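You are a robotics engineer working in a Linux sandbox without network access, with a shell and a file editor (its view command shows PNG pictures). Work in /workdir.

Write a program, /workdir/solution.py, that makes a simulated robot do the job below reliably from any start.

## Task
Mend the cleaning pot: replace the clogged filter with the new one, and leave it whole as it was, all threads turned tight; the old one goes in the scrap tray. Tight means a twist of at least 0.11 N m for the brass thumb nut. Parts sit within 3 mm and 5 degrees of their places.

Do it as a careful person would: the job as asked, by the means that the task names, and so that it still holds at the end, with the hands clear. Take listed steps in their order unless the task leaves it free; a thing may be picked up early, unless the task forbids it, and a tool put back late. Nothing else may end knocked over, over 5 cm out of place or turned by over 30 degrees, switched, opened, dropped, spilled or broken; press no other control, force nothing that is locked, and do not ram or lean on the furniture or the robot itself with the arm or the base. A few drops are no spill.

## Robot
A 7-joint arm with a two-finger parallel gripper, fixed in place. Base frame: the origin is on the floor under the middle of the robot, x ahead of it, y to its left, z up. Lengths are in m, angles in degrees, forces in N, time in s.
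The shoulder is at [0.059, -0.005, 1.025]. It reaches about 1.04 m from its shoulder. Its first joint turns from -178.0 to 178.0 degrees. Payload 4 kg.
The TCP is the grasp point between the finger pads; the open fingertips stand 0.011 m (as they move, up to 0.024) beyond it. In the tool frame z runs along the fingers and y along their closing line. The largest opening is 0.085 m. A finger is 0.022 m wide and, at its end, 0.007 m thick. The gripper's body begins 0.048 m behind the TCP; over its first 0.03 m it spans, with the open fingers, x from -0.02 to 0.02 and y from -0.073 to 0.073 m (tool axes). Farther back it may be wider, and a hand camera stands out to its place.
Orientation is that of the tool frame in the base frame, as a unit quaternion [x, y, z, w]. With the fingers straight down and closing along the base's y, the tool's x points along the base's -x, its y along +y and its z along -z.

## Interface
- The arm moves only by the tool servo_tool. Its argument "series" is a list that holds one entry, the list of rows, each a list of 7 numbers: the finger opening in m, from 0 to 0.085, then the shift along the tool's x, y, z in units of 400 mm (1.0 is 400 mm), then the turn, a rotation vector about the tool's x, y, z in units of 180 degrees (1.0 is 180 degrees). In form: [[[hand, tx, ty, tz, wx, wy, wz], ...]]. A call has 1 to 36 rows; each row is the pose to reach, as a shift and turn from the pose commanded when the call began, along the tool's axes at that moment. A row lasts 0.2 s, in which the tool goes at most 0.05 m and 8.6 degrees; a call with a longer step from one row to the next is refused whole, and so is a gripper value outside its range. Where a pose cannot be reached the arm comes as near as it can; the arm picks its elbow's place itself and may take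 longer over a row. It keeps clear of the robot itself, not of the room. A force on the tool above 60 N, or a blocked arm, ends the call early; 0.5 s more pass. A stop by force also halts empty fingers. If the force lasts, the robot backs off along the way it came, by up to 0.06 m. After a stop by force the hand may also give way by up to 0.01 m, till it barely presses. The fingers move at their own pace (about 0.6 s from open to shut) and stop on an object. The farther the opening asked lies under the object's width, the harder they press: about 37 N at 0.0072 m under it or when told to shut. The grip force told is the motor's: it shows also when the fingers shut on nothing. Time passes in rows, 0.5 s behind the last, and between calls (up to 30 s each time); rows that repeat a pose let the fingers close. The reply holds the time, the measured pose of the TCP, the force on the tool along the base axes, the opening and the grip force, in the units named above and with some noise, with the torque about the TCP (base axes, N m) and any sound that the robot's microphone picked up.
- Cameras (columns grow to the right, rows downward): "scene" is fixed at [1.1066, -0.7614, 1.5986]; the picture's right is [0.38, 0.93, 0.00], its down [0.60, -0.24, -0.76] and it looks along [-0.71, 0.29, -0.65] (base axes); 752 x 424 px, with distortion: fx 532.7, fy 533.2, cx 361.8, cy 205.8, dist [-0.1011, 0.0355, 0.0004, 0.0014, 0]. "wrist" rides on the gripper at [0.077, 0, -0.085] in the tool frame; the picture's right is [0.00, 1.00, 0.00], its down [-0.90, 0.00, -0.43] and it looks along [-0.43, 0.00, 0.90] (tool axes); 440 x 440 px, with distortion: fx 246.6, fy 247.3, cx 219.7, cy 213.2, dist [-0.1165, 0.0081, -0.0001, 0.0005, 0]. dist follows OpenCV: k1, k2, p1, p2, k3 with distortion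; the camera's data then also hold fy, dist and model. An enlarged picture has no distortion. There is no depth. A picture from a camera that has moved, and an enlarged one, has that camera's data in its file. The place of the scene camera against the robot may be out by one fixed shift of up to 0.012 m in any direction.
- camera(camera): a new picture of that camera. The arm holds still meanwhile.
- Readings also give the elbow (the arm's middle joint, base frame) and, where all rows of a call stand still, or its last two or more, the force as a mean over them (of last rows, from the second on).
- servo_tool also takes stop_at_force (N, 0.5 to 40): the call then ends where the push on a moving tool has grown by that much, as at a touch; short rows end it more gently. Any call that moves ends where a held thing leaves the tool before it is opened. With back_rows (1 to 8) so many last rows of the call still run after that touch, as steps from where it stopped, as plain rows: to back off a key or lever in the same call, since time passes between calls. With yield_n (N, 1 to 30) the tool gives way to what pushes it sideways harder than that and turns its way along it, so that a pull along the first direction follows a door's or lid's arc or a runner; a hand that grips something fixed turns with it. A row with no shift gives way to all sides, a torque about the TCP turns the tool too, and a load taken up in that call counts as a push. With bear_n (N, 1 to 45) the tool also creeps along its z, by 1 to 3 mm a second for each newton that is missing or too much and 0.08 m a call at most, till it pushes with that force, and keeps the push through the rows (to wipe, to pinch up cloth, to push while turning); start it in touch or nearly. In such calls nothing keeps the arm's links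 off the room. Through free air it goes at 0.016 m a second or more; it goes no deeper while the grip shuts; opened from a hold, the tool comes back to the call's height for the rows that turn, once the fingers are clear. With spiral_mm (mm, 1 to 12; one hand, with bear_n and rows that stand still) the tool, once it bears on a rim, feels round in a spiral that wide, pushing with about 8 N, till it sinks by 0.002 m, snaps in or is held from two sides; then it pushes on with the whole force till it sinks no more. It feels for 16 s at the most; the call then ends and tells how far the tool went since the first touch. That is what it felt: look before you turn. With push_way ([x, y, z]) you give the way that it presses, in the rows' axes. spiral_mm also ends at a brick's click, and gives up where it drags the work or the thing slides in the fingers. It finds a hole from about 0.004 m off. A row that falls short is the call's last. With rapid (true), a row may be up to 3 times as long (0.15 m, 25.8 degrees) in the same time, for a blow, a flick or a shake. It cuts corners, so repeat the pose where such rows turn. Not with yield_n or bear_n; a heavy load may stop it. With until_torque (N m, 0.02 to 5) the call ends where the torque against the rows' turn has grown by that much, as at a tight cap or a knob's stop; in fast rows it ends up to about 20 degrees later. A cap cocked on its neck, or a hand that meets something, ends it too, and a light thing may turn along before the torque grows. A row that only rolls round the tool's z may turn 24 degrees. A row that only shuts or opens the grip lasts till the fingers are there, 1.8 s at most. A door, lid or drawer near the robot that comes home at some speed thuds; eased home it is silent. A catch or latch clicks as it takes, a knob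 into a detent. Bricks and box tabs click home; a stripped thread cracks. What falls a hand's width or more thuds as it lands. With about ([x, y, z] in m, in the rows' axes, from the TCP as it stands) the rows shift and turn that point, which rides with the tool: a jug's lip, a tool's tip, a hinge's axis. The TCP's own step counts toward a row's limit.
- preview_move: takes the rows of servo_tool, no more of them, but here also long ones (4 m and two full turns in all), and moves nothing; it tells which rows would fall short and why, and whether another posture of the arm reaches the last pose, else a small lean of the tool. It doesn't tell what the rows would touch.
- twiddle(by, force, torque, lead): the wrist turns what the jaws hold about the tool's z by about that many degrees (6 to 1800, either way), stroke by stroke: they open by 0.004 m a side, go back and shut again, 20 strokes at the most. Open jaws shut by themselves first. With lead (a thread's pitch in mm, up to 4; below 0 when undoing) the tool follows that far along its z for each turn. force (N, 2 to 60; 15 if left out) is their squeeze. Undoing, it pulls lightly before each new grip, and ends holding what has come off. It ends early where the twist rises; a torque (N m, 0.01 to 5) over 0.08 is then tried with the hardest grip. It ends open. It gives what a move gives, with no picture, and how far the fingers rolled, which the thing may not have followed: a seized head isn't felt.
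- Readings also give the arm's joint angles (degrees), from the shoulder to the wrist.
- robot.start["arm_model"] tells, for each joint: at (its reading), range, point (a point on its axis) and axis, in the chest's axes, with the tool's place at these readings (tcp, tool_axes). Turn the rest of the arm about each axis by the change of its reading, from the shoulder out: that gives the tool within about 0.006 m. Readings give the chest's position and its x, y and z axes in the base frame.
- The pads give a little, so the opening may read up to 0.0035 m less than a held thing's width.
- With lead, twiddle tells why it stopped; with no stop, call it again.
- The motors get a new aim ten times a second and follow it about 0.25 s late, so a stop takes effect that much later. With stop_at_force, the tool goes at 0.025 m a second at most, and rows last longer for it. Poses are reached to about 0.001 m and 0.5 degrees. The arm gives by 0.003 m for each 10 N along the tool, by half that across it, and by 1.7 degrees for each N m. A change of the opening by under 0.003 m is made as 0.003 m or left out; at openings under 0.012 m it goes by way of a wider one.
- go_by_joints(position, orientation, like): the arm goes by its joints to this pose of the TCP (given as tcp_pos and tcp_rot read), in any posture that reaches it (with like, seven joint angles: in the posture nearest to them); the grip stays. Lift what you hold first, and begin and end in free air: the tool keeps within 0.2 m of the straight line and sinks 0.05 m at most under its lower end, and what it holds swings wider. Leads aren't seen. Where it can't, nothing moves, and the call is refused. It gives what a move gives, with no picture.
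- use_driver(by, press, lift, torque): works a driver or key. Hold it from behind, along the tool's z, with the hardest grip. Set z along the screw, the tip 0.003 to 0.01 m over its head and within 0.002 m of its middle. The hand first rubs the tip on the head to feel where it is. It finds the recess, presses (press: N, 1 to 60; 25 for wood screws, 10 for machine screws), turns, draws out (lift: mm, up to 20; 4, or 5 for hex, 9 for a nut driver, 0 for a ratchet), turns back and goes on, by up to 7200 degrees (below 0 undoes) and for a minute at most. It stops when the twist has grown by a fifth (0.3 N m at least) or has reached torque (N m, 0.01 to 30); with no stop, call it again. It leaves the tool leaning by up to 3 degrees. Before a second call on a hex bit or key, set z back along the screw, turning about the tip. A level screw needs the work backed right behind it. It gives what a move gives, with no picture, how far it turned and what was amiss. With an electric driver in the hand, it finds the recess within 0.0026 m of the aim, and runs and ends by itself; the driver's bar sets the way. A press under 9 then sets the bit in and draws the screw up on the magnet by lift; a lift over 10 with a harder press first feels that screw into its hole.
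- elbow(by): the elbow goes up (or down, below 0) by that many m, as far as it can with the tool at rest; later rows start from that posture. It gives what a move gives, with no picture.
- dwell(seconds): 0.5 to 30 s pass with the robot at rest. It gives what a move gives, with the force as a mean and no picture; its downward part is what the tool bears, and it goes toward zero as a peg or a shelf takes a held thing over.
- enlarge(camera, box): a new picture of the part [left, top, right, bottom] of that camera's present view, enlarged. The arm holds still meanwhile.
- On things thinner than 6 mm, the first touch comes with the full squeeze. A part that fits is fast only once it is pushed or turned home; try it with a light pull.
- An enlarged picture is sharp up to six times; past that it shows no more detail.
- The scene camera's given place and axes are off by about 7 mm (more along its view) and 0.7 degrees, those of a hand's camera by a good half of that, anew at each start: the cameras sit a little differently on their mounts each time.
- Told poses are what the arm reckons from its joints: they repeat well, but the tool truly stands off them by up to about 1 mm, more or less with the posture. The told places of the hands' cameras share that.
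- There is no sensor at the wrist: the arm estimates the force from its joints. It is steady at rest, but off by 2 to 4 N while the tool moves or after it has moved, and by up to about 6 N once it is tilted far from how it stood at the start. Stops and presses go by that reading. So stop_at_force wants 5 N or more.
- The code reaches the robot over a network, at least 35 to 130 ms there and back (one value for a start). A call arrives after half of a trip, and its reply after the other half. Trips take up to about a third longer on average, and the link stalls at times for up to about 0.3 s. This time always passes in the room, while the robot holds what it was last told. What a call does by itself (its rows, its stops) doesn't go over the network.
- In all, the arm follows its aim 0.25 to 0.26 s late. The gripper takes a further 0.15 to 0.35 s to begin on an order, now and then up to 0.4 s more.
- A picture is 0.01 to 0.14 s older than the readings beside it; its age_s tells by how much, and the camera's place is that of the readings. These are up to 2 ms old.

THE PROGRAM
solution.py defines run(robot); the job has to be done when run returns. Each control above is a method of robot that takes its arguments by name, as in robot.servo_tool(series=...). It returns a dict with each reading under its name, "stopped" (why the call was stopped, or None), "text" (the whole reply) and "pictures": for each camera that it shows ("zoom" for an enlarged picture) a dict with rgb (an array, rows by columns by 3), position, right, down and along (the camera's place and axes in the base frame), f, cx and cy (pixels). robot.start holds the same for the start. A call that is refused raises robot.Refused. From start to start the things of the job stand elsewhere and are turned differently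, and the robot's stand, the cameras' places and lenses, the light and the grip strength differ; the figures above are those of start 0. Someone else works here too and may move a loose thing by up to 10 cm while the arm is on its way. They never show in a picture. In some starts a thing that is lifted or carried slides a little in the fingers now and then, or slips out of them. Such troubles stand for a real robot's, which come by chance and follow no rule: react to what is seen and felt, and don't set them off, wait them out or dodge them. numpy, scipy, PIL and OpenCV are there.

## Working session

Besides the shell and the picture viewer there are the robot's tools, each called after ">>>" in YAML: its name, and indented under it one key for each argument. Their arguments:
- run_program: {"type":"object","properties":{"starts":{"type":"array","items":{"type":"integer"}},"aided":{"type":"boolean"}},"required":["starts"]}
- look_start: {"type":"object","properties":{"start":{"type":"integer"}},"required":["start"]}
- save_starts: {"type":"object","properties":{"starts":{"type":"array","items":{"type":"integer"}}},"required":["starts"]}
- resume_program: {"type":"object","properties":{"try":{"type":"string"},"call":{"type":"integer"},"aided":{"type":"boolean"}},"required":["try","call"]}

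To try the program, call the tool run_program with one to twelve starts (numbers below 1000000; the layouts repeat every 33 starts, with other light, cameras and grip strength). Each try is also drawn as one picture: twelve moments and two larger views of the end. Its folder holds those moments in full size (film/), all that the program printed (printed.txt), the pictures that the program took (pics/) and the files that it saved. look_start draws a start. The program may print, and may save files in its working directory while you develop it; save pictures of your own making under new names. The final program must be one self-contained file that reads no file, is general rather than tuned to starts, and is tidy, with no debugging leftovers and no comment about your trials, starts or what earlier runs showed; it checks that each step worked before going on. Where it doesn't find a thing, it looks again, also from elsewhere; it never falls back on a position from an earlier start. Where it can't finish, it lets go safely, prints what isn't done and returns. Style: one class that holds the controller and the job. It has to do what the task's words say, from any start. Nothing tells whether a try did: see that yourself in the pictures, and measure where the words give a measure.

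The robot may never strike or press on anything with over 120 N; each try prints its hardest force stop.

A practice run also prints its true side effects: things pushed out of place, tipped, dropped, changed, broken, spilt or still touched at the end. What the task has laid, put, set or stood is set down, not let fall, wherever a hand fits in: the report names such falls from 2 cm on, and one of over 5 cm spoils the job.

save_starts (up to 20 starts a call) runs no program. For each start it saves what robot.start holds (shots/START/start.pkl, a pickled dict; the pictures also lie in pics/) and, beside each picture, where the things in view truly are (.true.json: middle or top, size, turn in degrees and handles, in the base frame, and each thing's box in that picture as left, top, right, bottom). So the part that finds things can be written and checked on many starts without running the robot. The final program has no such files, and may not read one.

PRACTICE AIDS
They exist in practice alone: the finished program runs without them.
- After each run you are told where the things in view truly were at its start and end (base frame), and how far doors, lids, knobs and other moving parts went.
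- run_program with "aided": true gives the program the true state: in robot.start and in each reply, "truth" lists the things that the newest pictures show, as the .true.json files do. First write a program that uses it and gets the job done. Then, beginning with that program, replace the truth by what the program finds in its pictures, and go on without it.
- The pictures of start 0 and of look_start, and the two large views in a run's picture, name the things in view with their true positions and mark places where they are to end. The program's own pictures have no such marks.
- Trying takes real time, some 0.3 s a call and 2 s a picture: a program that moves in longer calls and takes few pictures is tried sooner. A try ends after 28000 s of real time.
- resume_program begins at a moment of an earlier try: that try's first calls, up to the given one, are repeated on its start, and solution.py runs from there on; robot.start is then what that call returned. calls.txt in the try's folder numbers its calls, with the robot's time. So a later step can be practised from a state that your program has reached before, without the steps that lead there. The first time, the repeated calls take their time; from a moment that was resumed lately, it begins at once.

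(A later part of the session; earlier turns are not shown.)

```bash
cd /workdir && sed -n 420,820p src/main.py
```

```text
    # ------------------------------------------------------------------ choosing poses

    def plan_grasp(self, part, seen):
        """The best grasp, and how the part sits in it: one lying far out is taken askew and turns in the fingers."""
        if part in self.fitted:
            return seen.base + (part.waist + BITE) * UP, self.frame(seen.base), seen
        for skew in (0, 15, -15, 30, -30, 45, -45):
            axis = Rotation.from_euler('z', skew, degrees=True).apply(seen.axis)
            base = self.middle(part, seen) - axis * part.height / 2
            options = list(self.grasps(part, base + (part.waist if axis[2] > 0.9 else part.height * 0.55) * axis, axis))
            if options:
                return (*min(options, key=lambda option: option[0])[1:], seen._replace(base=base, axis=axis))
        raise RuntimeError(f'the {part.name} lies out of reach')

    def grasps(self, part, waist, axis):
        """The grasps in reach as (cost, position, axes): cheap with room round the hand and little work left."""
        hand, obstacles = self.hand(self.gape(part)), self.obstacles(waist, part)
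        for work, line, along in self.grips(axis, self.frame(waist)[:, 1]):
            lean = np.degrees(np.arccos(np.clip(-along[2], -1, 1)))
            if lean > 66:
                continue
            axes = np.column_stack([np.cross(line, along), line, along])
            points = waist - BITE * along + hand @ axes.T
            astride = any(self.in_tray(waist + side * line * self.gape(part) / 2) != self.in_tray(waist)
                          for side in (1, -1))
            floor = self.table + TRAY_RIM if astride else self.places[part][2]
            raised = max(0.0, floor + 0.0015 - points[:, 2].min())
            position = waist - BITE * along + raised * UP
            turn = abs(self.attitude(position, axes)[0])
            if raised < 0.0075 and turn <= 136 - 0.4 * lean and self.suits_arm(position, axes):
                room = self.room(points + raised * UP, obstacles)
                cost = work * (part is not OLD) + 0.2 * lean + 30 * max(lean - 50, 0) + 0.05 * turn + 4000 * raised
                cost += 100 * abs(line[2]) - 8000 * min(room, 0.008) - 40000 * min(room - 0.001, 0)
                cost += sum(150 * max(0.0, 1 - np.linalg.norm(axes - tried) / 0.8)
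                            for place, tried in self.failed_grasps if np.linalg.norm(place - position) < 0.02)
                yield cost, position, axes

    @staticmethod
    def grips(axis, across):
        """The ways to hold a round part: a cost for the work left to stand it up, the closing line, the fingers' way."""
        if abs(axis[2]) < 0.99:
            across = np.cross(UP, axis) / np.linalg.norm(np.cross(UP, axis))
        lines = Rotation.from_rotvec(np.outer(np.arange(0, 360, 15), axis), degrees=True).apply(across)
        pitches = np.arange(-180, 180, 5)
        for line in lines:
            alongs = Rotation.from_rotvec(np.outer(pitches, line), degrees=True).apply(-axis)
            for pitch, along in zip(pitches, alongs):
                tilt, stands = PotMender.best_rest(pitch)[1:]
                if axis[2] > 0.99:
                    yield (20 + abs(pitch) if pitch else 0), line, along
                else:
                    yield (0 if stands else 100) + 2 * tilt, line, along
            if abs(axis[2]) < 0.2:
                yield from ((120, sign * axis, line) for sign in (1, -1))

    @staticmethod
    def best_rest(upright):
        """For a part that is upright at that pitch: the pitch to let go at, the tilt left, and whether it stands."""
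        pitch = np.clip(upright, *PITCH_RANGE)
        if abs(upright - pitch) <= TOPPLE:
            return pitch, abs(upright - pitch), True
        lying = min(upright + np.array([-270, -90, 90, 270]), key=lambda rest: abs(rest - np.mean(PITCH_RANGE)))
        pitch = np.clip(lying, *PITCH_RANGE)
        return pitch, abs(lying - pitch), False

    def plan_set_down(self, spot):
        """Tool axes that stand the held part up on the spot, or lay it so that the next grasp can."""
        part = self.held.part
        if abs(self.held.axis[1]) > 0.7:
            pitch = 0.0
        elif part is OLD:
            pitch = np.clip((self.held_pitch() + 40) % 90 - 40, *PITCH_RANGE)
        else:
            pitch = self.best_rest(self.held_pitch())[0]
        hand, obstacles, options = self.hand(self.gape(part)), self.obstacles(spot, part), []
        for turn in (0, 30, -30, 60, -60, 90, -90):
            axes = self.frame(spot, turn, pitch)
            position = self.rest_position(spot, axes)
            room = self.room(position + hand @ axes.T, obstacles)
            if self.suits_arm(position, axes) and room > 0.003:
                outward = abs(axes @ self.held.axis @ self.frame(spot)[:, 0])
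                options.append((0.1 * abs(turn) + 30 * outward - 1000 * min(room, 0.01), axes))
        return min(options, key=lambda option: option[0])[1] if options else None

    def suits_arm(self, position, axes):
        """Whether the arm gets there, and up from there, with its wrist bent the usual way and not too far."""
        if not self.reaches(position + 0.02 * UP, axes):
            return False
        for point in (position, self.on_table(position) + CRUISE * UP):
            along = self.leaned_into_reach(point, axes)[:, 2]
            wrist = point - HAND_LENGTH * along - self.shoulder
            span, outward = np.linalg.norm(wrist), self.frame(self.shoulder + wrist)[:, 0]
            if span < 0.26:
                return False
            slope = (np.arcsin(wrist[2] / span)
                     - np.arccos((span ** 2 + FOREARM ** 2 - UPPER_ARM ** 2) / (2 * span * FOREARM)))
            if (along @ (outward * np.sin(slope) - UP * np.cos(slope)) < 0.15
                    or along @ (outward * np.cos(slope) + UP * np.sin(slope)) < -0.33):
                return False
        return True

    def hand(self, opening):
        """Points on the hand and on its camera's line of sight, in the tool's axes."""
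        inner = opening / 2
        layers = [(FINGERTIP, -0.011, 0.011, inner, inner + 0.007), (0.008, -0.011, 0.011, inner, inner + 0.01),
                  (-0.012, -0.014, 0.014, inner, inner + 0.024), (-0.03, -0.02, 0.02, inner, inner + 0.032),
                  (-0.048, -0.02, 0.02, 0.0, inner + 0.035), (-0.075, -0.035, 0.035, 0.0, 0.06),
                  (-0.076, 0.05, 0.098, 0.0, 0.022), (-0.09, -0.065, 0.106, 0.0, 0.03),
                  (-0.13, -0.065, 0.09, 0.0, 0.045), (-0.18, -0.085, 0.085, 0.0, 0.06)]
        points = [(x, side * y, z) for z, left, right, near, far in layers for x in np.linspace(left, right, 7)
                  for y in np.linspace(near, far, 3) for side in (1, -1)]
        return np.vstack([points, np.linspace(self.eye['position'], [0.0, 0.0, BITE], 9)[1:7]])

    def obstacles(self, place, part):
        """What stands round a part at that place, as upright cylinders (x, y, radius, top)."""
        pot = [(0.02 if self.fitted else 0.004, 0.136)]
        if place[2] < self.table + LID.high:
            pot += [(0.047, 0.088), (0.055, 0.11)]
        posts = [(*self.pot[:2], radius, top) for radius, top in pot]
        posts += [(*spot[:2], 0.02, 0.036) for other, spot in self.places.items()
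                  if other is not part and other not in self.fitted]
        if self.tray is not None:
            posts += [(*point[:2], 0.004, TRAY_RIM) for point in self.tray_rim()]
        return np.array(posts) + [0, 0, 0, self.table]

    @staticmethod
    def room(points, obstacles):
        beside = np.linalg.norm(points[:, None, :2] - obstacles[:, :2], axis=2) - obstacles[:, 2]
        return np.maximum(beside, points[:, 2:] - obstacles[:, 3]).min()

    def tray_axes(self):
        return Rotation.from_euler('z', self.tray_turn, degrees=True).as_matrix()[:, :2]

    def tray_rim(self):
        corners = np.array([(1, 1), (-1, 1), (-1, -1), (1, -1), (1, 1)]) * TRAY_HALF
        rim = np.vstack([np.linspace(start, end, 12) for start, end in zip(corners, corners[1:])])
        return self.tray + rim @ self.tray_axes().T

    def parking_spots(self, picture):
        """Bare places in easy reach, the best first: near the pot and well away from everything."""
        cells = self.grid(self.pot, 0.4)
        free = cv2.distanceTransform(self.bare(picture, cells).astype(np.uint8), cv2.DIST_L2, 5) * CELL
        away = np.linalg.norm(cells - self.pot[:2], axis=-1)
        out = np.linalg.norm(cells - self.shoulder[:2], axis=-1)
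        usable = (free > 0.04) & (away > 0.175) & (out > 0.4) & (out < 0.67)
        for part, place in self.places.items():
            if part not in self.fitted and part is not self.held.part:
                usable &= np.linalg.norm(cells - place[:2], axis=-1) > 0.075
        score = usable * (1 - away + 1.2 * np.minimum(free, 0.1))
        return [self.on_table(cells[index]) for index in self.peaks(score, 0.1, 8, 0.04)]

    # ------------------------------------------------------------------ finding things

    @staticmethod
    def search(name, confirm, *leads):
        """Try one likely place after another, until a close look confirms one."""
        for place in chain(*leads):
            found = confirm(place)
            if found is not None:
                return found
        raise RuntimeError(f'the {name} is nowhere to be seen')

    def survey(self, near, spots):
        """The spots that wide pictures of both cameras suggest, with the hand at one place after another."""
        yield from spots(self.snap('scene'))
        if near is None:
            near, height = self.position, self.position[2]
        else:
            height = self.table + 0.28
        outward, aside = self.frame(near)[:, :2].T
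        for out, across, turn in ((-0.05, 0, 0), (0, 0.15, 90), (0, -0.15, -90), (-0.18, 0, 0), (0.1, 0, 0)):
            self.look_from(np.array([*(near + out * outward + across * aside)[:2], height]), turn)
            yield from spots(self.snap('wrist'))
            yield from spots(self.snap('scene'))

    def look_from(self, position, turn=0.0):
        """Take the hand camera there, or as near as is easy for the arm."""
        out = (position - self.shoulder) * [1, 1, 0]
        position = position + out * (np.clip(np.linalg.norm(out), 0.3, 0.8) / np.linalg.norm(out) - 1)
        self.travel(position, self.frame(position, turn))

    def find_pot(self):
        def confirm(place):
            self.look_from(place + CRUISE * UP - 0.02 * self.frame(place)[:, 0])
            seen = self.fit(self.look(place + 0.1 * UP, 0.085), self.stack(), place, reach=0.04, lift=0.005)
            return self.on_table(seen.base) if seen.quality > 0.5 else None

        known = [] if self.pot is None else [self.pot]
        self.pot = self.search('pot', confirm, known, self.survey(self.pot, self.pot_spots))

    def track_pot(self, picture):
        """Correct the pot's place from a close picture; tell whether it was seen there."""
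        seen = self.fit(picture, self.stack(with_nut=False), self.pot)
        if seen.quality > 0.35:
            self.pot = seen.base
        return seen.quality > 0.35

    def on_stud(self, part):
        """The part as it sits on the stud, or None if it isn't there."""
        if np.linalg.norm((self.position - self.pot)[:2]) > 0.03:
            self.find_pot()
        if part not in self.fitted:
            self.fitted.append(part)
        picture = self.look(self.pot + 0.11 * UP, 0.055)
        if not self.track_pot(picture):
            self.find_pot()
            picture = self.look(self.pot + 0.11 * UP, 0.055)
            self.track_pot(picture)
        shape = part.face if part in (NUT, GUARD) else (CAP_RIM._replace(side='all'),)
        seen = self.fit(picture, shape, self.pot + (part.seat + 0.003) * UP, reach=0.0003, lift=0.009)
        if seen.quality > 0.55:
            return seen
        self.fitted.remove(part)
        self.places[part] = self.pot
        return None

    def find_tray(self):
        def confirm(place):
            self.look_from(place + (CRUISE + 0.02) * UP - 0.07 * self.frame(place)[:, 0])
            cells = self.grid(place, 0.15)
            score, turns = self.tray_score(self.look(place, 0.11), cells)
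            for index in self.peaks(score * (np.linalg.norm(cells - place[:2], axis=-1) < 0.045), 0.55, 1, 0.05):
                self.tray_turn = turns[index]
                return self.on_table(cells[index])
            return None

        def spots(picture):
            cells = self.grid(self.pot, 0.5)
            score = self.tray_score(picture, cells)[0] * self.blur(self.bare(picture, cells), 0.075, 0.1) ** 0.5
            return [self.on_table(cells[index]) for index in self.peaks(score * self.in_range(cells), 0.45, 2, 0.06)]

        known = [] if self.tray is None else [self.tray]
        self.tray = self.search('scrap tray', confirm, known, self.survey([*known, self.pot][0], spots))

    def find(self, part):
        """See how the part lies, on the stud or anywhere else."""
        def confirm(place):
            away = (place - self.pot) * [1, 1, 0]
            outward = self.frame(place)[:, 0]
            away = away / np.linalg.norm(away) if 0.02 < np.linalg.norm(away) < 0.12 else outward
            self.look_from(self.on_table(place + 0.06 * away - self.eye['position'][0] * outward) + CRUISE * UP)
            seen = self.recognise(self.look(place + part.radius * UP, 0.06), part, place, 0.038)
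            if seen is not None:
                self.places[part] = self.surface(self.middle(part, seen), place)
            return seen

        def spots(picture):
            sightings = [self.recognise(self.look(place, 0.045, picture['camera']), part, place, 0.02)
                         for place in self.part_spots(picture, part, near)]
            return [self.on_table(self.middle(part, seen)) for seen in sightings if seen is not None]

        def ledges():
            self.find_tray()
            yield self.tray + TRAY_FLOOR * UP
            self.find_pot()
            yield self.pot + (LID.high + 0.002) * UP

        known = [self.places[part]] if part in self.places else []
        near = [*known, self.pot][0]
        if part in self.fitted or (known and np.linalg.norm((near - self.pot)[:2]) < 0.045):
            seen = self.on_stud(part)
            if seen is not None:
                return seen
        return self.search(part.name, confirm, known, self.survey(near, spots), ledges())

    def on_table(self, point):
        return np.array([*point[:2], self.table])

    def surface(self, point, level):
        """The point put on what a part there rests on: the tray's floor, else that level's lid or the table."""
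        if level[2] > self.table + LID.high / 2:
            return np.array([*point[:2], level[2]])
        return self.on_table(point) + TRAY_FLOOR * UP * self.in_tray(point)

    def in_tray(self, point):
        return self.tray is not None and np.all(np.abs((point - self.tray) @ self.tray_axes()) < TRAY_HALF)

    def in_range(self, cells):
        out = np.linalg.norm(cells - self.shoulder[:2], axis=-1)
        return (out > 0.25) & (out < 1.02)

    # ------------------------------------------------------------------ rough places from wide pictures

    @staticmethod
    def grid(centre, half, cell=CELL):
        ticks = np.arange(-round(half / cell), round(half / cell) + 1) * cell
        return np.stack(np.meshgrid(centre[0] + ticks, centre[1] + ticks), -1)

    def plan(self, picture, image, cells, height):
        """The image as a map of the plane at that height over the table, and where the picture covers it."""
        pixels = self.project(picture, np.dstack([cells, np.full(cells.shape[:2], self.table + height)]))
        return self.sample(image, pixels), ((pixels >= 0) & (pixels < image.shape[::-1])).all(-1)

    def blur(self, values, inner, outer):
        """The mean of a map over a ring round each cell."""
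        radius = np.linalg.norm(self.grid([0, 0], outer + CELL), axis=-1)
        ring = ((radius >= inner) & (radius <= outer)).astype(np.float32)
        return np.maximum(cv2.filter2D(values.astype(np.float32), -1, ring / ring.sum()), values.min())

    @staticmethod
    def slopes(values):
        smooth = cv2.GaussianBlur(values, (0, 0), 1.0)
        return np.dstack([cv2.Sobel(smooth, -1, 1, 0), cv2.Sobel(smooth, -1, 0, 1)]) / 8

    def directions(self, values, full):
        """A map's slopes, cut to length 1 where they are steeper than full."""
        slopes = self.slopes(values)
        return slopes / np.maximum(np.linalg.norm(slopes, axis=-1, keepdims=True), full)

    @staticmethod
    def peaks(score, least, count, apart):
        score, found, span = score.copy(), [], round(apart / CELL)
        while len(found) < count and score.max() > least:
            row, column = np.unravel_index(score.argmax(), score.shape)
            found.append((row, column))
            score[max(row - span, 0):row + span + 1, max(column - span, 0):column + span + 1] = least
        return found

    def unhidden(self, picture, things=()):
        """1 where the picture shows neither the hand nor any of the things, each given by points round it."""
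        mask = np.ones(picture['rgb'].shape[:2], np.float32)
        if picture['camera'] == 'wrist':
            hand = self.hand(self.state['opening'] + 0.004)
            hand = hand[(hand[:, 2] > -0.07) & (np.abs(hand[:, 0]) < 0.021)]
            pieces = [hand[hand[:, 1] > 0.001], hand[hand[:, 1] < -0.001], hand[hand[:, 2] < -0.04]]
            if self.held:
                pieces.append(self.post(np.array([0, 0, -0.005]), 0.022, 0.045))
            things = [*things, *(self.position + piece @ self.axes.T for piece in pieces)]
        for points in things:
            hull = cv2.convexHull(np.clip(self.project(picture, points), -2000, 2000).astype(np.int32))
            cv2.fillConvexPoly(mask, hull, 0)
        return cv2.erode(mask, np.ones((7, 7)))

    @staticmethod
    def post(foot, radius, height):
        angles = np.radians(np.arange(0, 360, 20))
        return foot + np.array([(radius * np.cos(a), radius * np.sin(a), z) for a in angles for z in (0, height)])

    def bare(self, picture, cells):
        """Where the picture shows bare table: the smooth, light stretch round the map's middle."""
        dark, covered = self.plan(picture, self.tone(picture, 'dark'), cells, 0.0)
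        smooth = covered & (np.linalg.norm(self.slopes(dark), axis=-1) < 0.25)
        middle = np.linalg.norm(cells - cells.mean((0, 1)), axis=-1) < 0.2
        if not (smooth & middle).any():
            return smooth & middle
        smooth &= dark < np.percentile(dark[smooth & middle], 25) + 5.5
        labels = cv2.connectedComponents(smooth.astype(np.uint8), connectivity=4)[1]
        return labels == np.bincount(labels[smooth & middle]).argmax()

    def pot_spots(self, picture):
        """Dark round lids over a round foot, with the guard's blue above them while that is on."""
        eye, axes = self.camera_pose(picture)
        first = self.pot is None
        cells = self.grid(eye + axes[:, 2] * (self.table - eye[2]) / axes[2, 2] if first else self.pot,
                          0.6 if first else 0.25)
        score = 0
        for radius, height in ((0.047, 0.006), (LID.radius, LID.high)):
            dark, covered = self.plan(picture, self.tone(picture, 'dark'), cells, height)
            offsets = self.grid([0, 0], radius + 2 * CELL)
            distance = np.linalg.norm(offsets, axis=-1, keepdims=True)
            ring = np.maximum(1 - np.abs(distance - radius) / CELL, 0)
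            inward = (-offsets / np.maximum(distance, CELL) * ring / ring.sum()).astype(np.float32)
            rising = self.directions(dark, 0.5)
            score = score + sum(cv2.filter2D(rising[..., k], -1, inward[..., k]) for k in (0, 1))
        score *= np.clip((self.blur(dark, 0.024, 0.036) - self.blur(dark, 0.06, 0.09)) / 4, 0, 1)
        if GUARD in self.fitted:
            blue = self.plan(picture, self.tone(picture, 'blue'), cells, GUARD.seat + 0.012)[0]
            score *= np.clip(self.blur(blue, 0.0, 0.018) - self.blur(blue, 0.05, 0.07), 0, 1)
        score *= covered & self.in_range(cells)
        return [self.on_table(cells[index]) for index in self.peaks(score, 0.6, 2, 0.04)]

    def tray_score(self, picture, cells):
        """How well the tray's rim fits round each cell, and at what turn."""
        dark, covered = self.plan(picture, self.tone(picture, 'dark'), cells, 0.017)
        x, y = np.moveaxis(self.directions(dark, 0.33), -1, 0)
        offsets, scores, turns = self.grid([0, 0], 0.08), [], np.arange(0, 180, 5)
        for turn in np.radians(turns):
            cos, sin = np.cos(turn), np.sin(turn)
            along, across = np.abs(offsets @ [cos, sin]), np.abs(offsets @ [-sin, cos])
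            ends = np.exp(-((along - TRAY_HALF[0]) / CELL) ** 2) * (across < TRAY_HALF[1] - 0.007)
            sides = np.exp(-((across - TRAY_HALF[1]) / CELL) ** 2) * (along < TRAY_HALF[0] - 0.007)
            lengthwise = (x * x - y * y) * np.cos(2 * turn) + 2 * x * y * np.sin(2 * turn)
            scores.append(cv2.filter2D(lengthwise.astype(np.float32), -1, (ends / ends.sum() - sides / sides.sum()) / 2))
        return np.max(scores, 0) * covered, turns[np.argmax(scores, 0)]

    def part_spots(self, picture, part, near):
        """Small things of the part's tone on the table, the likeliest first."""
        cells = self.grid(near, 0.5)
        things = [self.post(self.pot, 0.052, 0.09), self.post(self.pot + 0.09 * UP, 0.03, 0.045),
                  np.vstack([self.tray_rim(), self.tray_rim() + TRAY_RIM * UP])]
        things += [self.post(place, 0.016, 0.03) for other, place in self.places.items()
                   if other is not part and other not in self.fitted]
        clear, covered = self.plan(picture, self.unhidden(picture, things), cells, 0.012)
        tone = part.outline[0].tone
        values = self.plan(picture, self.tone(picture, 'dark' if tone == 'any' else tone), cells, 0.012)[0]
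        bare = self.bare(picture, cells)
        if tone == 'any':
            values = np.linalg.norm(self.directions(values, 0.6), axis=-1)
        elif bare.any():
            values = np.clip((values - np.median(values[bare])) / 5, 0, 1)
        values = values * clear * covered
```

```bash
cd /workdir && sed -n 820,1250p src/main.py; cat dev/tail.py
```

```text
        values = values * clear * covered
        score = self.blur(values, 0.0, 0.014) - self.blur(values, 0.026, 0.04)
        score *= np.clip(2 * self.blur(bare, 0.026, 0.05), 0, 1) * self.in_range(cells)
        score *= 1 - np.linalg.norm(cells - near[:2], axis=-1)
        return [self.on_table(cells[index]) for index in self.peaks(score, 0.1, 3, 0.03)]

    # ------------------------------------------------------------------ exact places from close pictures

    def stack(self, with_nut=True):
        """The edges of the pot's lid, and of the guard and nut while they are on it."""
        parts = [part for part in (GUARD, NUT)[:1 + with_nut] if part in self.fitted]
        return (LID, *(edge._replace(low=edge.low + part.seat, high=edge.high + part.seat)
                       for part in parts for edge in part.face))

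    def recognise(self, picture, part, spot, reach):
        """How the part lies within reach of the spot, or None if it isn't there."""
        if picture is None:
            return None
        seen = self.best_pose(picture, part, spot, reach)
        if seen.quality > 0.3:
            seen = self.best_pose(picture, part, self.surface(self.middle(part, seen), spot), 0.01)
        if seen.quality < 0.52 or (part in (NEW, OLD) and self.filter_kind(seen) is not part):
            return None
        if seen.axis[2] > 0.99 and part is not OLD:
            return self.fit(picture, part.face, seen.base, reach=0.003)
        return seen

    def best_pose(self, picture, part, spot, reach):
        """The best match among the ways to rest there: upright, upside down, lying or leaning on something."""
        fits = []
        for tilt, count, tried, leaning in ((0, 1, 1, 0), (180, 1, 1, 0), (90, 24, 6, 0), (50, 10, 2, 1)):
            axes = Rotation.from_euler('yz', [(tilt, 360 * k / count) for k in range(count)], degrees=True).apply(UP)
            guesses = [(*self.sweep(picture, part.outline, self.resting_base(part, spot, axis), axis, reach), axis)
                       for axis in axes]
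            for _, base, axis in sorted(guesses, key=lambda guess: -guess[0])[:tried]:
                seen = self.fit(picture, part.outline, base, axis, 0.003, 0.004 * leaning, (15 * leaning,) * 2 + (10,))
                fits.append((seen.evidence - 20 * leaning, seen))
        return max(fits, key=lambda fit: fit[0])[1]

    def filter_kind(self, seen):
        """Which filter the sighted one is, by the colour of its wall and top against the table's; else None."""
        first = np.cross(seen.axis, [0.6, 0.48, 0.64])
        out = Rotation.from_rotvec(np.outer(np.arange(0, 360, 10), seen.axis), degrees=True).apply(
            first / np.linalg.norm(first))
        rings = [(1.0, share, out) for share in (0.35, 0.55, 0.7, 0.9)] + [(0.6, 1.0, seen.axis + 0 * out)]
        points = np.vstack([wide * NEW.radius * out + high * NEW.height * seen.axis for wide, high, _ in rings])
        facing = np.vstack([normals for _, _, normals in rings]) @ (self.camera_pose(seen.picture)[0] - seen.base)
        pixels = self.project(seen.picture, seen.base + points[facing > 0.6 * facing.max()])
        rgb = seen.picture['rgb']
        red, green, blue = np.median(self.sample(rgb, pixels[None])[0], 0) / np.percentile(rgb, 75, axis=(0, 1))
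        warmth = (red - blue) / (red + blue + 0.1)
        if not -0.1 < warmth < 0.3:
            return None
        return NEW if warmth < 0.08 and (red + green + blue) / 3 > 0.4 else OLD

    @staticmethod
    def middle(part, seen):
        return seen.base + seen.axis * part.height / 2

    def contour(self, picture, shape, base, axis):
        """Tones, points (from the base) and outward picture normals of the shape's visible edges."""
        view = self.camera_pose(picture)[0] - base
        rise = view @ axis
        distance = np.linalg.norm(view - rise * axis)
        ahead = (view - rise * axis) / distance
        aside = np.cross(axis, ahead)
        circle = np.radians(np.arange(-177.5, 180, 5.0))
        rows = []
        for tone, radius, low, high, side in shape:
            graze = np.arccos(min(radius / distance, 1.0))
            near = np.abs(circle) < graze
            if low == high and radius < shape[0].radius - 0.001 and abs(rise - high) < 0.2 * distance:
                continue
            if low == high:
                arcs = [(circle[{'near': np.abs(circle) < np.pi / 2, 'far': ~near, 'all': near | True}[side]], high)]
            else:
                arcs = [(circle[near != (rise > high)], high), (circle[near != (rise < low)], low)]
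                flank = np.arange(low + 0.001, high, 0.0015) if distance > 2 * radius else []
                rows += [(tone, radius, angle, height, height, 1) for angle in (-graze, graze) for height in flank]
            rows += [(tone, radius, angle, height, (low + high) / 2, 0) for angles, height in arcs for angle in angles]
        tones, radii, angles, heights, middles, straight = map(np.array, zip(*rows))
        out = np.outer(np.cos(angles), ahead) + np.outer(np.sin(angles), aside)
        along = np.where(straight[:, None], axis, np.cross(axis, out))
        points = radii[:, None] * out + np.outer(heights, axis)
        sight = (view - points) / np.linalg.norm(view - points, axis=1, keepdims=True)
        probes = points[:, None] + sight[:, None] * np.arange(0.001, 0.04, 0.0015)[:, None]
        level = probes @ axis
        off_axis = np.linalg.norm(probes - level[..., None] * axis, axis=-1)
        visible = np.ones(len(points), bool)
        for edge in shape:
            visible &= ~((off_axis < edge.radius - 0.0005) & (level > edge.low + 0.0005)
                         & (level < edge.high - 0.0005)).any(1)
        pixels = self.project(picture, base + points)
        normals = (self.project(picture, base + points + 1e-4 * along) - pixels)[:, ::-1] * [1, -1]
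        normals /= np.linalg.norm(normals, axis=1, keepdims=True) + 1e-12
        outward = np.sum(normals * (pixels - self.project(picture, base + np.outer(middles, axis))), 1)
        return tones[visible], points[visible], (normals * np.sign(outward)[:, None])[visible]

    def steps(self, picture, tones, pixels, across):
        """How far each point's tone falls from pixels - across to pixels + across."""
        fall = np.zeros(pixels.shape[:2])
        for name in set(tones):
            rows, image = tones == name, self.tone(picture, name)
            step = (self.sample(image, pixels[rows] - across[rows, None])
                    - self.sample(image, pixels[rows] + across[rows, None]))
            fall[rows] = np.abs(step) if name == 'any' else step
        return fall

    def sweep(self, picture, shape, base, axis, reach, lift=0.0):
        """The best match of the shape within reach of base, as (score, base)."""
        tones, points, normals = self.contour(picture, shape, base, axis)
        cell = max(0.0008, reach / 18)
        level = self.grid([0, 0], reach, cell).reshape(-1, 2) @ np.eye(2, 3)
        rises = np.arange(-lift, lift, cell) if lift > 2 * reach else [0.0]
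        shifts = np.vstack([level + rise * UP for rise in rises])
        pixels = self.project(picture, base + points[:, None] + shifts)
        across = normals * max(1.0, 0.7 * cell * self.scale(picture, base + points.mean(0)))
        fall = self.steps(picture, tones, pixels, across)
        skew = np.abs(self.steps(picture, tones, pixels, across[:, ::-1] * [1, -1]))
        score = np.mean(fall / (np.abs(fall) + 2 * skew + 1), axis=0)
        return score.max(), base + shifts[score.argmax()]

    def fit(self, picture, shape, guess, axis=UP, reach=0.012, lift=0.0, sway=(0, 0, 0)):
        """Lay the shape on the picture's edges; reach, lift (m) and sway (degrees) say how unsure the guess is."""
        if picture is None:
            raise RuntimeError('the place to be looked at is out of view')
        base = self.sweep(picture, shape, guess, axis, reach, lift)[1]
        spread = np.array([reach, reach, lift, *np.radians(sway)])
        total = np.r_[base - guess, 0, 0, 0] / np.maximum(spread, 1e-9)
        for window in (0.002, 0.002, 0.0015, 0.001, 0.0008, 0.0006, 0.0006):
            tones, points, normals = self.contour(picture, shape, base, axis)
            scale = self.scale(picture, base + points.mean(0))
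            pixels = self.project(picture, base + points)
            offsets = np.linspace(-1.5, 1.5, 41) * window * scale
            fall = self.steps(picture, tones, pixels[:, None] + normals[:, None] * offsets[:, None], normals * 1.5)
            crest = (fall[:, 1:-1] >= fall[:, :-2]) & (fall[:, 1:-1] > fall[:, 2:])
            rank = crest * np.sqrt(np.maximum(fall[:, 1:-1], 0)) * np.exp(-(offsets[1:-1] / window / scale) ** 2)
            best = rank.argmax(1) + 1
            found = (rank.max(1) > 0) & (fall[np.arange(len(best)), best] > 0.7)
            miss = offsets[best] / scale
            weight = found / (1 + (2.5 * miss / window) ** 2) / 0.0005 ** 2
            moves = [unit + 0 * points for unit in np.eye(3)] + [np.cross(unit, points) for unit in np.eye(3)]
            slope = np.column_stack([np.sum((self.project(picture, base + points + 1e-4 * move) - pixels) * normals, 1)
                                     for move in moves]) / (1e-4 * scale) * spread
            change = np.linalg.solve(slope.T * weight @ slope + np.eye(6), slope.T @ (weight * miss) - total)
            total += change
            base = base + (change * spread)[:3]
            axis = Rotation.from_rotvec((change * spread)[3:]).apply(axis)
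        edges = pixels + normals * offsets[best, None]
        skew = np.abs(self.steps(picture, tones, edges[:, None], normals[:, ::-1] * [1.5, -1.5]))[:, 0]
        good = found & (np.abs(miss) < 0.0005) & ((tones != 'any') | (fall[np.arange(len(best)), best] > 2 * skew))
        return Sighting(base, axis, good.mean(), np.sum(good - 0.45), picture, points[good], edges[good], normals[good])

    def learn_mount(self, views):
        """Find the hand camera's mount error and the pot's place from views of the unmoved pot."""
        def misfit(values):
            base = self.on_table(values[6:])
            misses = [np.sum((self.project(seen.picture, base + seen.points, values[:6]) - seen.pixels)
                             * seen.normals, 1) / self.scale(seen.picture, base + 0.11 * UP) for seen in views]
            return np.concatenate([np.concatenate(misses) / 0.001, values[:3] / 0.005, values[3:6] / 0.006])

        result = least_squares(misfit, np.r_[self.mount, self.pot[:2]], x_scale=0.001)
        if np.sqrt(np.mean(result.fun ** 2)) > 0.4:
            raise RuntimeError('the views of the pot do not agree')
        self.mount, self.pot = result.x[:6], self.on_table(result.x[6:])

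    # ------------------------------------------------------------------ cameras

    def snap(self, camera):
        return dict(self.robot.camera(camera=camera)['pictures'][camera], camera=camera)

    def look(self, point, half, camera='wrist'):
        """An enlarged picture of what lies within half of the point, or None if that is out of view."""
        lens = self.lenses[camera]
        if camera == 'wrist':
            self.note(self.robot.dwell(seconds=0.5))
            lens = dict(lens, **{key: self.axes @ value for key, value in self.eye.items()})
            lens['position'] = lens['position'] + self.position
        middle, size = self.project(lens, point), np.array(lens['rgb'].shape[1::-1])
        if np.any(middle < 0) or np.any(middle > size):
            return None
        span = np.minimum(2 * half * self.scale(lens, point) * size / size[1], size)
        corner = np.clip(middle - span / 2, 0, size - span)
        box = [int(value) for value in (*corner, *(corner + span))]
        return dict(self.robot.enlarge(camera=camera, box=box)['pictures']['zoom'], camera=camera)

    def camera_pose(self, picture, mount=None):
        """The camera's place and axes, with the learnt error of the hand camera's mount taken out."""
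        axes = np.column_stack([picture['right'], picture['down'], picture['along']])
        if picture['camera'] == 'scene':
            return np.array(picture['position']), axes
        mount = self.mount if mount is None else mount
        return picture['position'] + axes @ mount[:3], axes @ Rotation.from_rotvec(mount[3:]).as_matrix()

    def project(self, picture, points, mount=None):
        eye, axes = self.camera_pose(picture, mount)
        rays = (points - eye) @ axes
        x, y = np.moveaxis(rays[..., :2] / np.maximum(rays[..., 2:], 1e-3), -1, 0)
        if 'dist' in picture:
            k1, k2, p1, p2, _ = picture['dist']
            r2 = np.minimum(x * x + y * y, 3.0)
            gain = 1 + k1 * r2 + k2 * r2 * r2
            x, y = (x * gain + 2 * p1 * x * y + p2 * (r2 + 2 * x * x),
                    y * gain + p1 * (r2 + 2 * y * y) + 2 * p2 * x * y)
        return np.stack([x * picture['f'] + picture['cx'], y * picture.get('fy', picture['f']) + picture['cy']], -1)

    def scale(self, picture, point):
        """Pixels to the metre at that point."""
        eye, axes = self.camera_pose(picture)
        return picture['f'] / ((point - eye) @ axes[:, 2])

    @staticmethod
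    def tone(picture, name):
        """The picture as one channel in which a clear edge of that tone is a step of about 1."""
        if name not in picture:
            red, green, blue = cv2.split(cv2.GaussianBlur(picture['rgb'].astype(np.float32), (0, 0), 0.8))
            if name == 'brass':
                picture[name] = np.clip((red - blue) / (red + blue + 20), 0, 0.6) / 0.08
            elif name == 'blue':
                picture[name] = np.clip((blue - red) / (red + blue + 20), 0, 0.5) / 0.06
            else:
                picture[name] = -np.log((red + green + blue) / 3 + 20) / {'any': 0.04, 'dark': 0.12, 'black': 0.3}[name]
        return picture[name]

    @staticmethod
    def sample(image, pixels):
        pixels = pixels.astype(np.float32)
        return cv2.remap(image, pixels[..., 0], pixels[..., 1], cv2.INTER_LINEAR, borderMode=cv2.BORDER_REPLICATE)

    # ------------------------------------------------------------------ the arm

    @property
    def position(self):
        return np.array(self.state['tcp_pos'])

    @property
    def axes(self):
        return Rotation.from_quat(self.state['tcp_rot']).as_matrix()

    def heading(self, position):
        return np.degrees(np.arctan2(position[1] - self.shoulder[1], position[0] - self.shoulder[0]))

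    def frame(self, position, turn=0.0, pitch=0.0):
        """Tool axes with the fingers down; at turn 0 the hand camera is on the side away from the shoulder."""
        turned = Rotation.from_euler('yz', [-pitch, self.heading(position) + turn], degrees=True)
        return turned.as_matrix() * [1, -1, -1]

    def attitude(self, position, axes):
        """The turn of these tool axes and the rotation vector of their lean, in degrees."""
        hinge = np.cross(-UP, axes[:, 2])
        lean = hinge / (np.linalg.norm(hinge) + 1e-12) * np.degrees(np.arccos(np.clip(-axes[2, 2], -1, 1)))
        side = Rotation.from_rotvec(-lean, degrees=True).apply(axes[:, 0])
        return (np.degrees(np.arctan2(side[1], side[0])) - self.heading(position) + 180) % 360 - 180, lean

    def reaches(self, position, axes):
        return np.linalg.norm(position - HAND_LENGTH * axes[..., 2] - self.shoulder, axis=-1) <= STRETCH

    def leaned_into_reach(self, position, axes):
        """The axes, with the fingers leaned outward as far as the arm needs to get there."""
        if self.reaches(position, axes):
            return axes
        hinge = self.frame(position)[:, 1]
        leaned = Rotation.from_rotvec(np.outer(np.arange(0, 90, 0.25), hinge), degrees=True).as_matrix() @ axes
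        if not self.reaches(position, leaned).any():
            raise RuntimeError('a place is out of reach')
        return leaned[self.reaches(position, leaned).argmax()]

    def note(self, reply):
        """Keep the readings, and notice when the held part has gone."""
        self.state = reply
        if self.held and ('left the tool' in (reply['stopped'] or '') or reply['opening'] < 0.008):
            part, self.held = self.held.part, None
            self.places[part] = self.on_table(self.position)
            self.state = self.robot.dwell(seconds=3)
            raise RuntimeError(f'the {part.name} slipped out of the fingers')

    def send(self, rows, **options):
        self.note(self.robot.servo_tool(series=[[[self.opening, *map(float, row)] for row in rows]], **options))

    def set_fingers(self, opening):
        if abs(opening - self.opening) > 0.003 or opening == 0:
            self.opening = opening
            self.send([[0.0] * 6] * 2)

    def move(self, position, axes=None, step=0.035, force=None, opening=None):
        """Go in a straight line, step at most in a row. With force, stop at a touch and tell whether it came."""
        start = self.position
        turn, lean = self.attitude(start, self.axes)
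        end_turn, end_lean = self.attitude(position, self.axes if axes is None else axes)
        wrist = self.state['joint angles'][6]
        turn = wrist + (turn - wrist + 180) % 360 - 180
        if axes is None:
            end_turn = turn + (end_turn - turn + 180) % 360 - 180

        def pose(share):
            point = start + share * (position - start)
            tilted = Rotation.from_rotvec(lean + share * (end_lean - lean), degrees=True).as_matrix()
            return point, self.leaned_into_reach(point, tilted @ self.frame(point, turn + share * (end_turn - turn)))

        shares = np.linspace(0, 1, 25)
        rotations = Rotation.from_matrix([pose(share)[1] for share in shares])
        turns = np.degrees((rotations[:-1].inv() * rotations[1:]).magnitude())
        effort = np.r_[0, np.cumsum(np.maximum(turns / 7.5, np.linalg.norm(position - start) / 24 / step) + 1e-6)]
        marks = np.linspace(0, effort[-1], int(np.ceil(effort[-1])) + 1)[1:]
        poses = [pose(share) for share in np.interp(marks, effort, shares)]
        self.opening = self.opening if opening is None else opening
        origin, basis = start, self.axes
        for first in range(0, len(poses), 22):
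            batch = poses[first:first + 22]
            self.send([[*(point - origin) @ basis / 0.4, *Rotation.from_matrix(basis.T @ frame).as_rotvec() / np.pi]
                       for point, frame in batch], **({'stop_at_force': force} if force else {}))
            if force and 'force' in (self.state['stopped'] or ''):
                return True
            origin, basis = batch[-1]
            if self.state['stopped'] or np.linalg.norm(self.position - origin) > 0.012:
                raise RuntimeError(f'the arm stopped short: {self.state["stopped"] or "out of reach"}')
        return False

    def settle(self, position, axes):
        """Nudge the tool until it reads as near to the position as the arm can hold it."""
        for attempt in range(7):
            error = position - self.position
            if np.linalg.norm(error[:2]) < (0.0004 if attempt < 3 else 0.0007) and abs(error[2]) < 0.001:
                return
            self.move(self.position + error * (1.0 if np.linalg.norm(error) > 0.002 else 0.7), axes, step=0.01)

    def rise(self):
        if self.position[2] < self.table + CRUISE - 0.01:
            self.move(np.array([*self.position[:2], self.table + CRUISE]))

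    def travel(self, position, axes, opening=None):
        """Go to over the position, high enough to clear the pot."""
        above = np.array([*position[:2], max(position[2], self.table + CRUISE)])
        self.rise()
        self.move(above, axes, step=0.025 if self.held else 0.04, opening=opening)

    def approach(self, position, axes, opening=None):
        """Come straight down on the position, feeling the last part of the way."""
        self.travel(position, axes, opening)
        if self.position[2] > position[2] + 0.05:
            self.move(position + 0.04 * UP, axes, step=0.025)
        if self.move(position, axes, step=0.005, force=9) and self.move(position, axes, step=0.002, force=7):
            if self.position[2] > position[2] + 0.003:
                raise RuntimeError('the hand met something on its way down')


def run(robot):
    PotMender(robot).mend()


# ======== dev
import pickle, sys, time, traceback
np.set_printoptions(suppress=True, precision=2, linewidth=200)
class Dev(PotMender):
    def __init__(self, robot):
        self.log = []; self.t0 = time.time(); self.n = 0
        super().__init__(robot)
    def p(self, *a): print('%6.1f' % self.state['clock'], *a)
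    def caller(self, k=2): return '<'.join(f.name for f in traceback.extract_stack()[-1 - k:-5 - k:-1] if f.name not in ('<lambda>', 'persist', 'mend', '<listcomp>'))
    def keep(self, pic, tag):
        if pic is not None:
            pic['id'] = len(self.log); self.log.append(dict(tag=tag, pic={k: v for k, v in pic.items() if k not in ('brass', 'blue', 'dark', 'any', 'black')}, fits=[], truth=self.robot.truth, mount=self.mount.copy(), table=self.table, pot=self.pot, tray=(self.tray, self.tray_turn), r={k: v for k, v in self.state.items() if k not in ('pictures', 'truth')}))
        return pic
    def snap(self, c): return self.keep(super().snap(c), 'snap ' + self.caller())
    def look(self, *a, **k): return self.keep(super().look(*a, **k), self.caller())
    def fit(self, picture, shape, guess, *a, **k):
        s = super().fit(picture, shape, guess, *a, **k); c = self.caller()
        if not c.startswith(('recognise', 'best_pose')):
            self.p('  fit', picture['id'], c, 'd', (s.base - guess) * 1000, 'q %.2f' % s.quality); self.mark(s, shape)
        return s
    def mark(self, s, shape):
        P = self.contour(s.picture, shape, s.base, s.axis)[1]
        self.log[s.picture['id']]['fits'].append((self.project(s.picture, s.base + P), s.pixels))
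    def recognise(self, picture, part, spot, reach, **k):
        s = super().recognise(picture, part, spot, reach)
        if picture is not None: self.log[picture['id']]['rec'] = (part.name, spot, reach)
        self.p('  recognise', picture and picture['id'], part.name, spot * 1000, s and (s.base * 1000, s.axis, 'q %.2f' % s.quality), self.true(part))
        if s: self.mark(s, part.outline)
        return s
    def true(self, part):
        for t in self.robot.truth or []:
            if t['name'].endswith(part.name) and 'centre' in t: return 'TRUE', t['centre'], t['yaw'], t['tilt']
        return ''
    def learn_mount(self, v):
        super().learn_mount(v); self.p('  mount', self.mount[:3] * 1000, np.degrees(self.mount[3:]), 'pot', self.pot * 1000)
    def yaws(self):
        if not self.robot.truth: return ''
        self.robot.camera(camera='wrist'); return [(t['name'][-3:], t['yaw'], t['tilt'], t['centre'][2]) for t in self.robot.truth if t['name'] in ('cleaning pot', 'brass thumb nut')]
    def twiddle(self, by, **k):
        r = super().twiddle(by, **k); self.p('  twiddle', by, self.state['stopped'], self.state.get('fingers rolled'), self.state['tcp_pos'], 'j7', self.state['joint angles'][6], self.yaws()); return r
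    def roll(self, by, **k):
        a = self.axes; f = self.state.get('mean force'); super().roll(by, **k); self.p('  roll', by, '%.1f' % np.degrees(Rotation.from_matrix(a.T @ self.axes).as_rotvec()[2]), self.state['stopped'], 'j7', self.state['joint angles'][6], 'F', self.state['force'], 'T', self.state['ft_torque'], self.yaws() if k else '')
    def centre_on_nut(self, turn):
        g = super().centre_on_nut(turn); self.p('  gap %.2f' % (g * 1000), self.state['force'], [(t['name'][-3:], t['yaw']) for t in self.robot.truth or [] if t['name'] in ('cleaning pot', 'brass thumb nut')]); return g
    def send(self, rows, **o):
        try: super().send(rows, **o)
        finally:
            s = self.state
            if s['stopped'] or 'heard' in s['text'] or 'reach' in s['text'] or 'spiral_mm' in o: self.p('  stop', self.caller(), s['tcp_pos'], s['force'], (s['stopped'] or '')[:(200 if 'spiral_mm' in o else 40)], [l for l in s['text'].split('\n') if 'heard' in l or 'reach' in l or 'went' in l])
    def settle(self, position, axes):
        t = self.state['clock']; super().settle(position, axes); self.p('  settle', self.caller(), (position - self.position) * 1000, '%.1fs' % (self.state['clock'] - t))
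    def take_note(self, part, base, axis):
        super().take_note(part, base, axis); self.p('  held', part.name, self.held.base * 1000, self.held.axis, self.state['opening'], 'j567', self.state['joint angles'][4:])
    def plan_grasp(self, part, seen):
        p, a, s = super().plan_grasp(part, seen); t, l = self.attitude(p, a); self.p('  plan', p * 1000, 'turn %.0f' % t, 'lean', l @ self.frame(p)[:, [1, 0]], 'room %.1f' % (1000 * self.room(p + self.hand(self.gape(part)) @ a.T, self.obstacles(p, part)))); return p, a, s
    def persist(self, name, step):
        self.p('STEP', name, 'real %.0f' % (time.time() - self.t0)); return super().persist(name, step)
class Spy:
    def __init__(self, robot): self.robot = robot; self.start = robot.start; self.Refused = robot.Refused; self.truth = robot.start.get('truth')
    def __getattr__(self, name):
        def call(**k):
            r = getattr(self.robot, name)(**k)
            if r.get('truth'): self.truth = r['truth']
            return r
        return call
def job(m): m.mend()
def run(robot):
    o = sys.stdout; sys.stdout = open('log.txt', 'w', buffering=1); m = Dev(Spy(robot))
    try: job(m)
    except Exception: traceback.print_exc(file=sys.stdout)
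    finally:
        sys.stdout = o; pickle.dump(m.log, open('log.pkl', 'wb'))
        for l in open('log.txt'):
            if l.startswith(('Setback', 'Not done', 'The pot', 'Traceback')): print(l.strip()[:150])
```

```bash
cd /workdir && cat src/main.py dev/tail.py > solution.py && python -c "import ast;ast.parse(open('solution.py').read())"
```

```text
(no output)
```

>>> run_program:
  starts: [33,34,35,36,37,38]

```text
start 33: the program ran to its end; ended at 764 s after 304 calls; force stops 0; side effects: none; picture: runs/022_start33/film.png
truly, at the start (base frame, m): cleaning pot middle [0.335, -0.637, 0.803], turned -129.0 degrees; new filter middle [0.464, -0.644, 0.753], turned -75.0 degrees; blue filter guard middle [0.333, -0.64, 0.843], turned -129.0 degrees; brass thumb nut middle [0.333, -0.64, 0.866], turned -129.0 degrees; scrap tray top [0.171, -0.611, 0.744], turned 172.0 degrees
truly, at the end (base frame, m): cleaning pot middle [0.335, -0.638, 0.803], turned -130.0 degrees; new filter middle [0.333, -0.641, 0.841], turned -69.0 degrees; blue filter guard middle [0.333, -0.641, 0.843], turned -131.0 degrees; brass thumb nut middle [0.333, -0.64, 0.866], turned -46.0 degrees; clogged filter middle [0.163, -0.604, 0.757], turned -143.0 degrees; scrap tray top [0.171, -0.611, 0.744], turned 172.0 degrees; scrap tray middle [0.171, -0.611, 0.749], turned 172.0 degrees
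The pot is mended and the clogged filter lies in the scrap tray.

start 34: the program ran to its end; ended at 675 s after 287 calls; force stops 0; side effects: none; picture: runs/022_start34/film.png
truly, at the start (base frame, m): cleaning pot middle [0.29, -0.44, 0.803], turned -173.0 degrees; new filter middle [0.401, -0.489, 0.753], turned -83.0 degrees; blue filter guard middle [0.287, -0.44, 0.843], turned -173.0 degrees; brass thumb nut middle [0.287, -0.44, 0.866], turned -173.0 degrees; clogged filter middle [0.287, -0.44, 0.841], turned -173.0 degrees; scrap tray top [0.121, -0.494, 0.744], turned -178.0 degrees
truly, at the end (base frame, m): cleaning pot middle [0.29, -0.439, 0.803], turned -173.0 degrees; new filter middle [0.287, -0.44, 0.841], turned -96.0 degrees; blue filter guard middle [0.287, -0.439, 0.843], turned -173.0 degrees; brass thumb nut middle [0.287, -0.439, 0.866], turned -163.0 degrees; clogged filter middle [0.123, -0.494, 0.757], turned 168.0 degrees; scrap tray top [0.121, -0.494, 0.744], turned -178.0 degrees; scrap tray middle [0.121, -0.494, 0.749], turned -178.0 degrees
The pot is mended and the clogged filter lies in the scrap tray.

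start 35: the program ran to its end; ended at 850 s after 347 calls; force stops 0; side effects: none; picture: runs/022_start35/film.png
truly, at the start (base frame, m): cleaning pot middle [0.374, -0.55, 0.803], turned -175.0 degrees; new filter middle [0.378, -0.633, 0.753], turned -79.0 degrees; blue filter guard middle [0.371, -0.55, 0.843], turned -175.0 degrees; brass thumb nut middle [0.371, -0.55, 0.866], turned -175.0 degrees; scrap tray top [0.093, -0.604, 0.744], turned 169.0 degrees
truly, at the end (base frame, m): cleaning pot middle [0.375, -0.55, 0.803], turned -175.0 degrees; new filter middle [0.371, -0.551, 0.841], turned -76.0 degrees; blue filter guard middle [0.372, -0.551, 0.843], turned -166.0 degrees; brass thumb nut middle [0.372, -0.55, 0.866], turned -61.0 degrees; clogged filter middle [0.085, -0.609, 0.757], turned 155.0 degrees; scrap tray top [0.093, -0.604, 0.744], turned 169.0 degrees; scrap tray middle [0.093, -0.604, 0.749], turned 169.0 degrees
Setback (take the thumb nut off): the thumb nut slipped out of the fingers
The pot is mended and the clogged filter lies in the scrap tray.

start 36: the program ran to its end; ended at 670 s after 277 calls; force stops 0; side effects: none; picture: runs/022_start36/film.png
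truly, at the start (base frame, m): cleaning pot middle [0.156, -0.368, 0.803], turned 131.0 degrees; new filter middle [0.311, -0.539, 0.753], turned -97.0 degrees; blue filter guard middle [0.153, -0.366, 0.843], turned 131.0 degrees; brass thumb nut middle [0.153, -0.366, 0.866], turned 131.0 degrees; scrap tray top [0.021, -0.528, 0.744], turned -174.0 degrees; scrap tray middle [0.021, -0.528, 0.749], turned -174.0 degrees
truly, at the end (base frame, m): cleaning pot middle [0.157, -0.369, 0.803], turned 128.0 degrees; new filter middle [0.155, -0.366, 0.841], turned -111.0 degrees; blue filter guard middle [0.155, -0.367, 0.843], turned 127.0 degrees; brass thumb nut middle [0.155, -0.366, 0.866], turned 111.0 degrees; clogged filter middle [0.013, -0.524, 0.757], turned 112.0 degrees; scrap tray top [0.021, -0.528, 0.744], turned -174.0 degrees; scrap tray middle [0.021, -0.528, 0.749], turned -174.0 degrees
The pot is mended and the clogged filter lies in the scrap tray.

start 37: the program ran to its end; ended at 829 s after 343 calls; force stops 0; side effects: none; picture: runs/022_start37/film.png
truly, at the start (base frame, m): cleaning pot middle [0.28, -0.663, 0.803], turned 164.0 degrees; new filter middle [0.375, -0.584, 0.753], turned -92.0 degrees; blue filter guard middle [0.276, -0.662, 0.843], turned 164.0 degrees; brass thumb nut middle [0.276, -0.662, 0.866], turned 164.0 degrees; clogged filter middle [0.276, -0.662, 0.841], turned 164.0 degrees; scrap tray top [0.068, -0.587, 0.744], turned -168.0 degrees; scrap tray middle [0.068, -0.587, 0.749], turned -168.0 degrees
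truly, at the end (base frame, m): cleaning pot middle [0.28, -0.663, 0.803], turned 164.0 degrees; new filter middle [0.277, -0.662, 0.841], turned -117.0 degrees; blue filter guard middle [0.277, -0.662, 0.843], turned 155.0 degrees; brass thumb nut middle [0.277, -0.662, 0.866], turned 77.0 degrees; clogged filter middle [0.059, -0.584, 0.757], turned 140.0 degrees; scrap tray top [0.068, -0.587, 0.744], turned -168.0 degrees; scrap tray middle [0.068, -0.587, 0.749], turned -168.0 degrees
Setback (screw the thumb nut tight): the thumb nut slipped out of the fingers
The pot is mended and the clogged filter lies in the scrap tray.

start 38: the program ran to its end; ended at 744 s after 287 calls; force stops 0; side effects: none; picture: runs/022_start38/film.png
truly, at the start (base frame, m): cleaning pot middle [0.154, -0.651, 0.803], turned 149.0 degrees; new filter middle [0.344, -0.641, 0.753], turned -99.0 degrees; blue filter guard middle [0.151, -0.65, 0.843], turned 149.0 degrees; brass thumb nut middle [0.151, -0.65, 0.866], turned 149.0 degrees; scrap tray top [0.015, -0.638, 0.744], turned 180.0 degrees; scrap tray middle [0.015, -0.638, 0.749], turned 180.0 degrees
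truly, at the end (base frame, m): cleaning pot middle [0.154, -0.651, 0.803], turned 149.0 degrees; new filter middle [0.151, -0.65, 0.841], turned -117.0 degrees; blue filter guard middle [0.15, -0.65, 0.843], turned 149.0 degrees; brass thumb nut middle [0.151, -0.649, 0.866], turned -109.0 degrees; clogged filter middle [0.007, -0.643, 0.757], turned 136.0 degrees; scrap tray top [0.015, -0.638, 0.744], turned -180.0 degrees; scrap tray middle [0.015, -0.638, 0.749], turned -180.0 degrees
The pot is mended and the clogged filter lies in the scrap tray.
```

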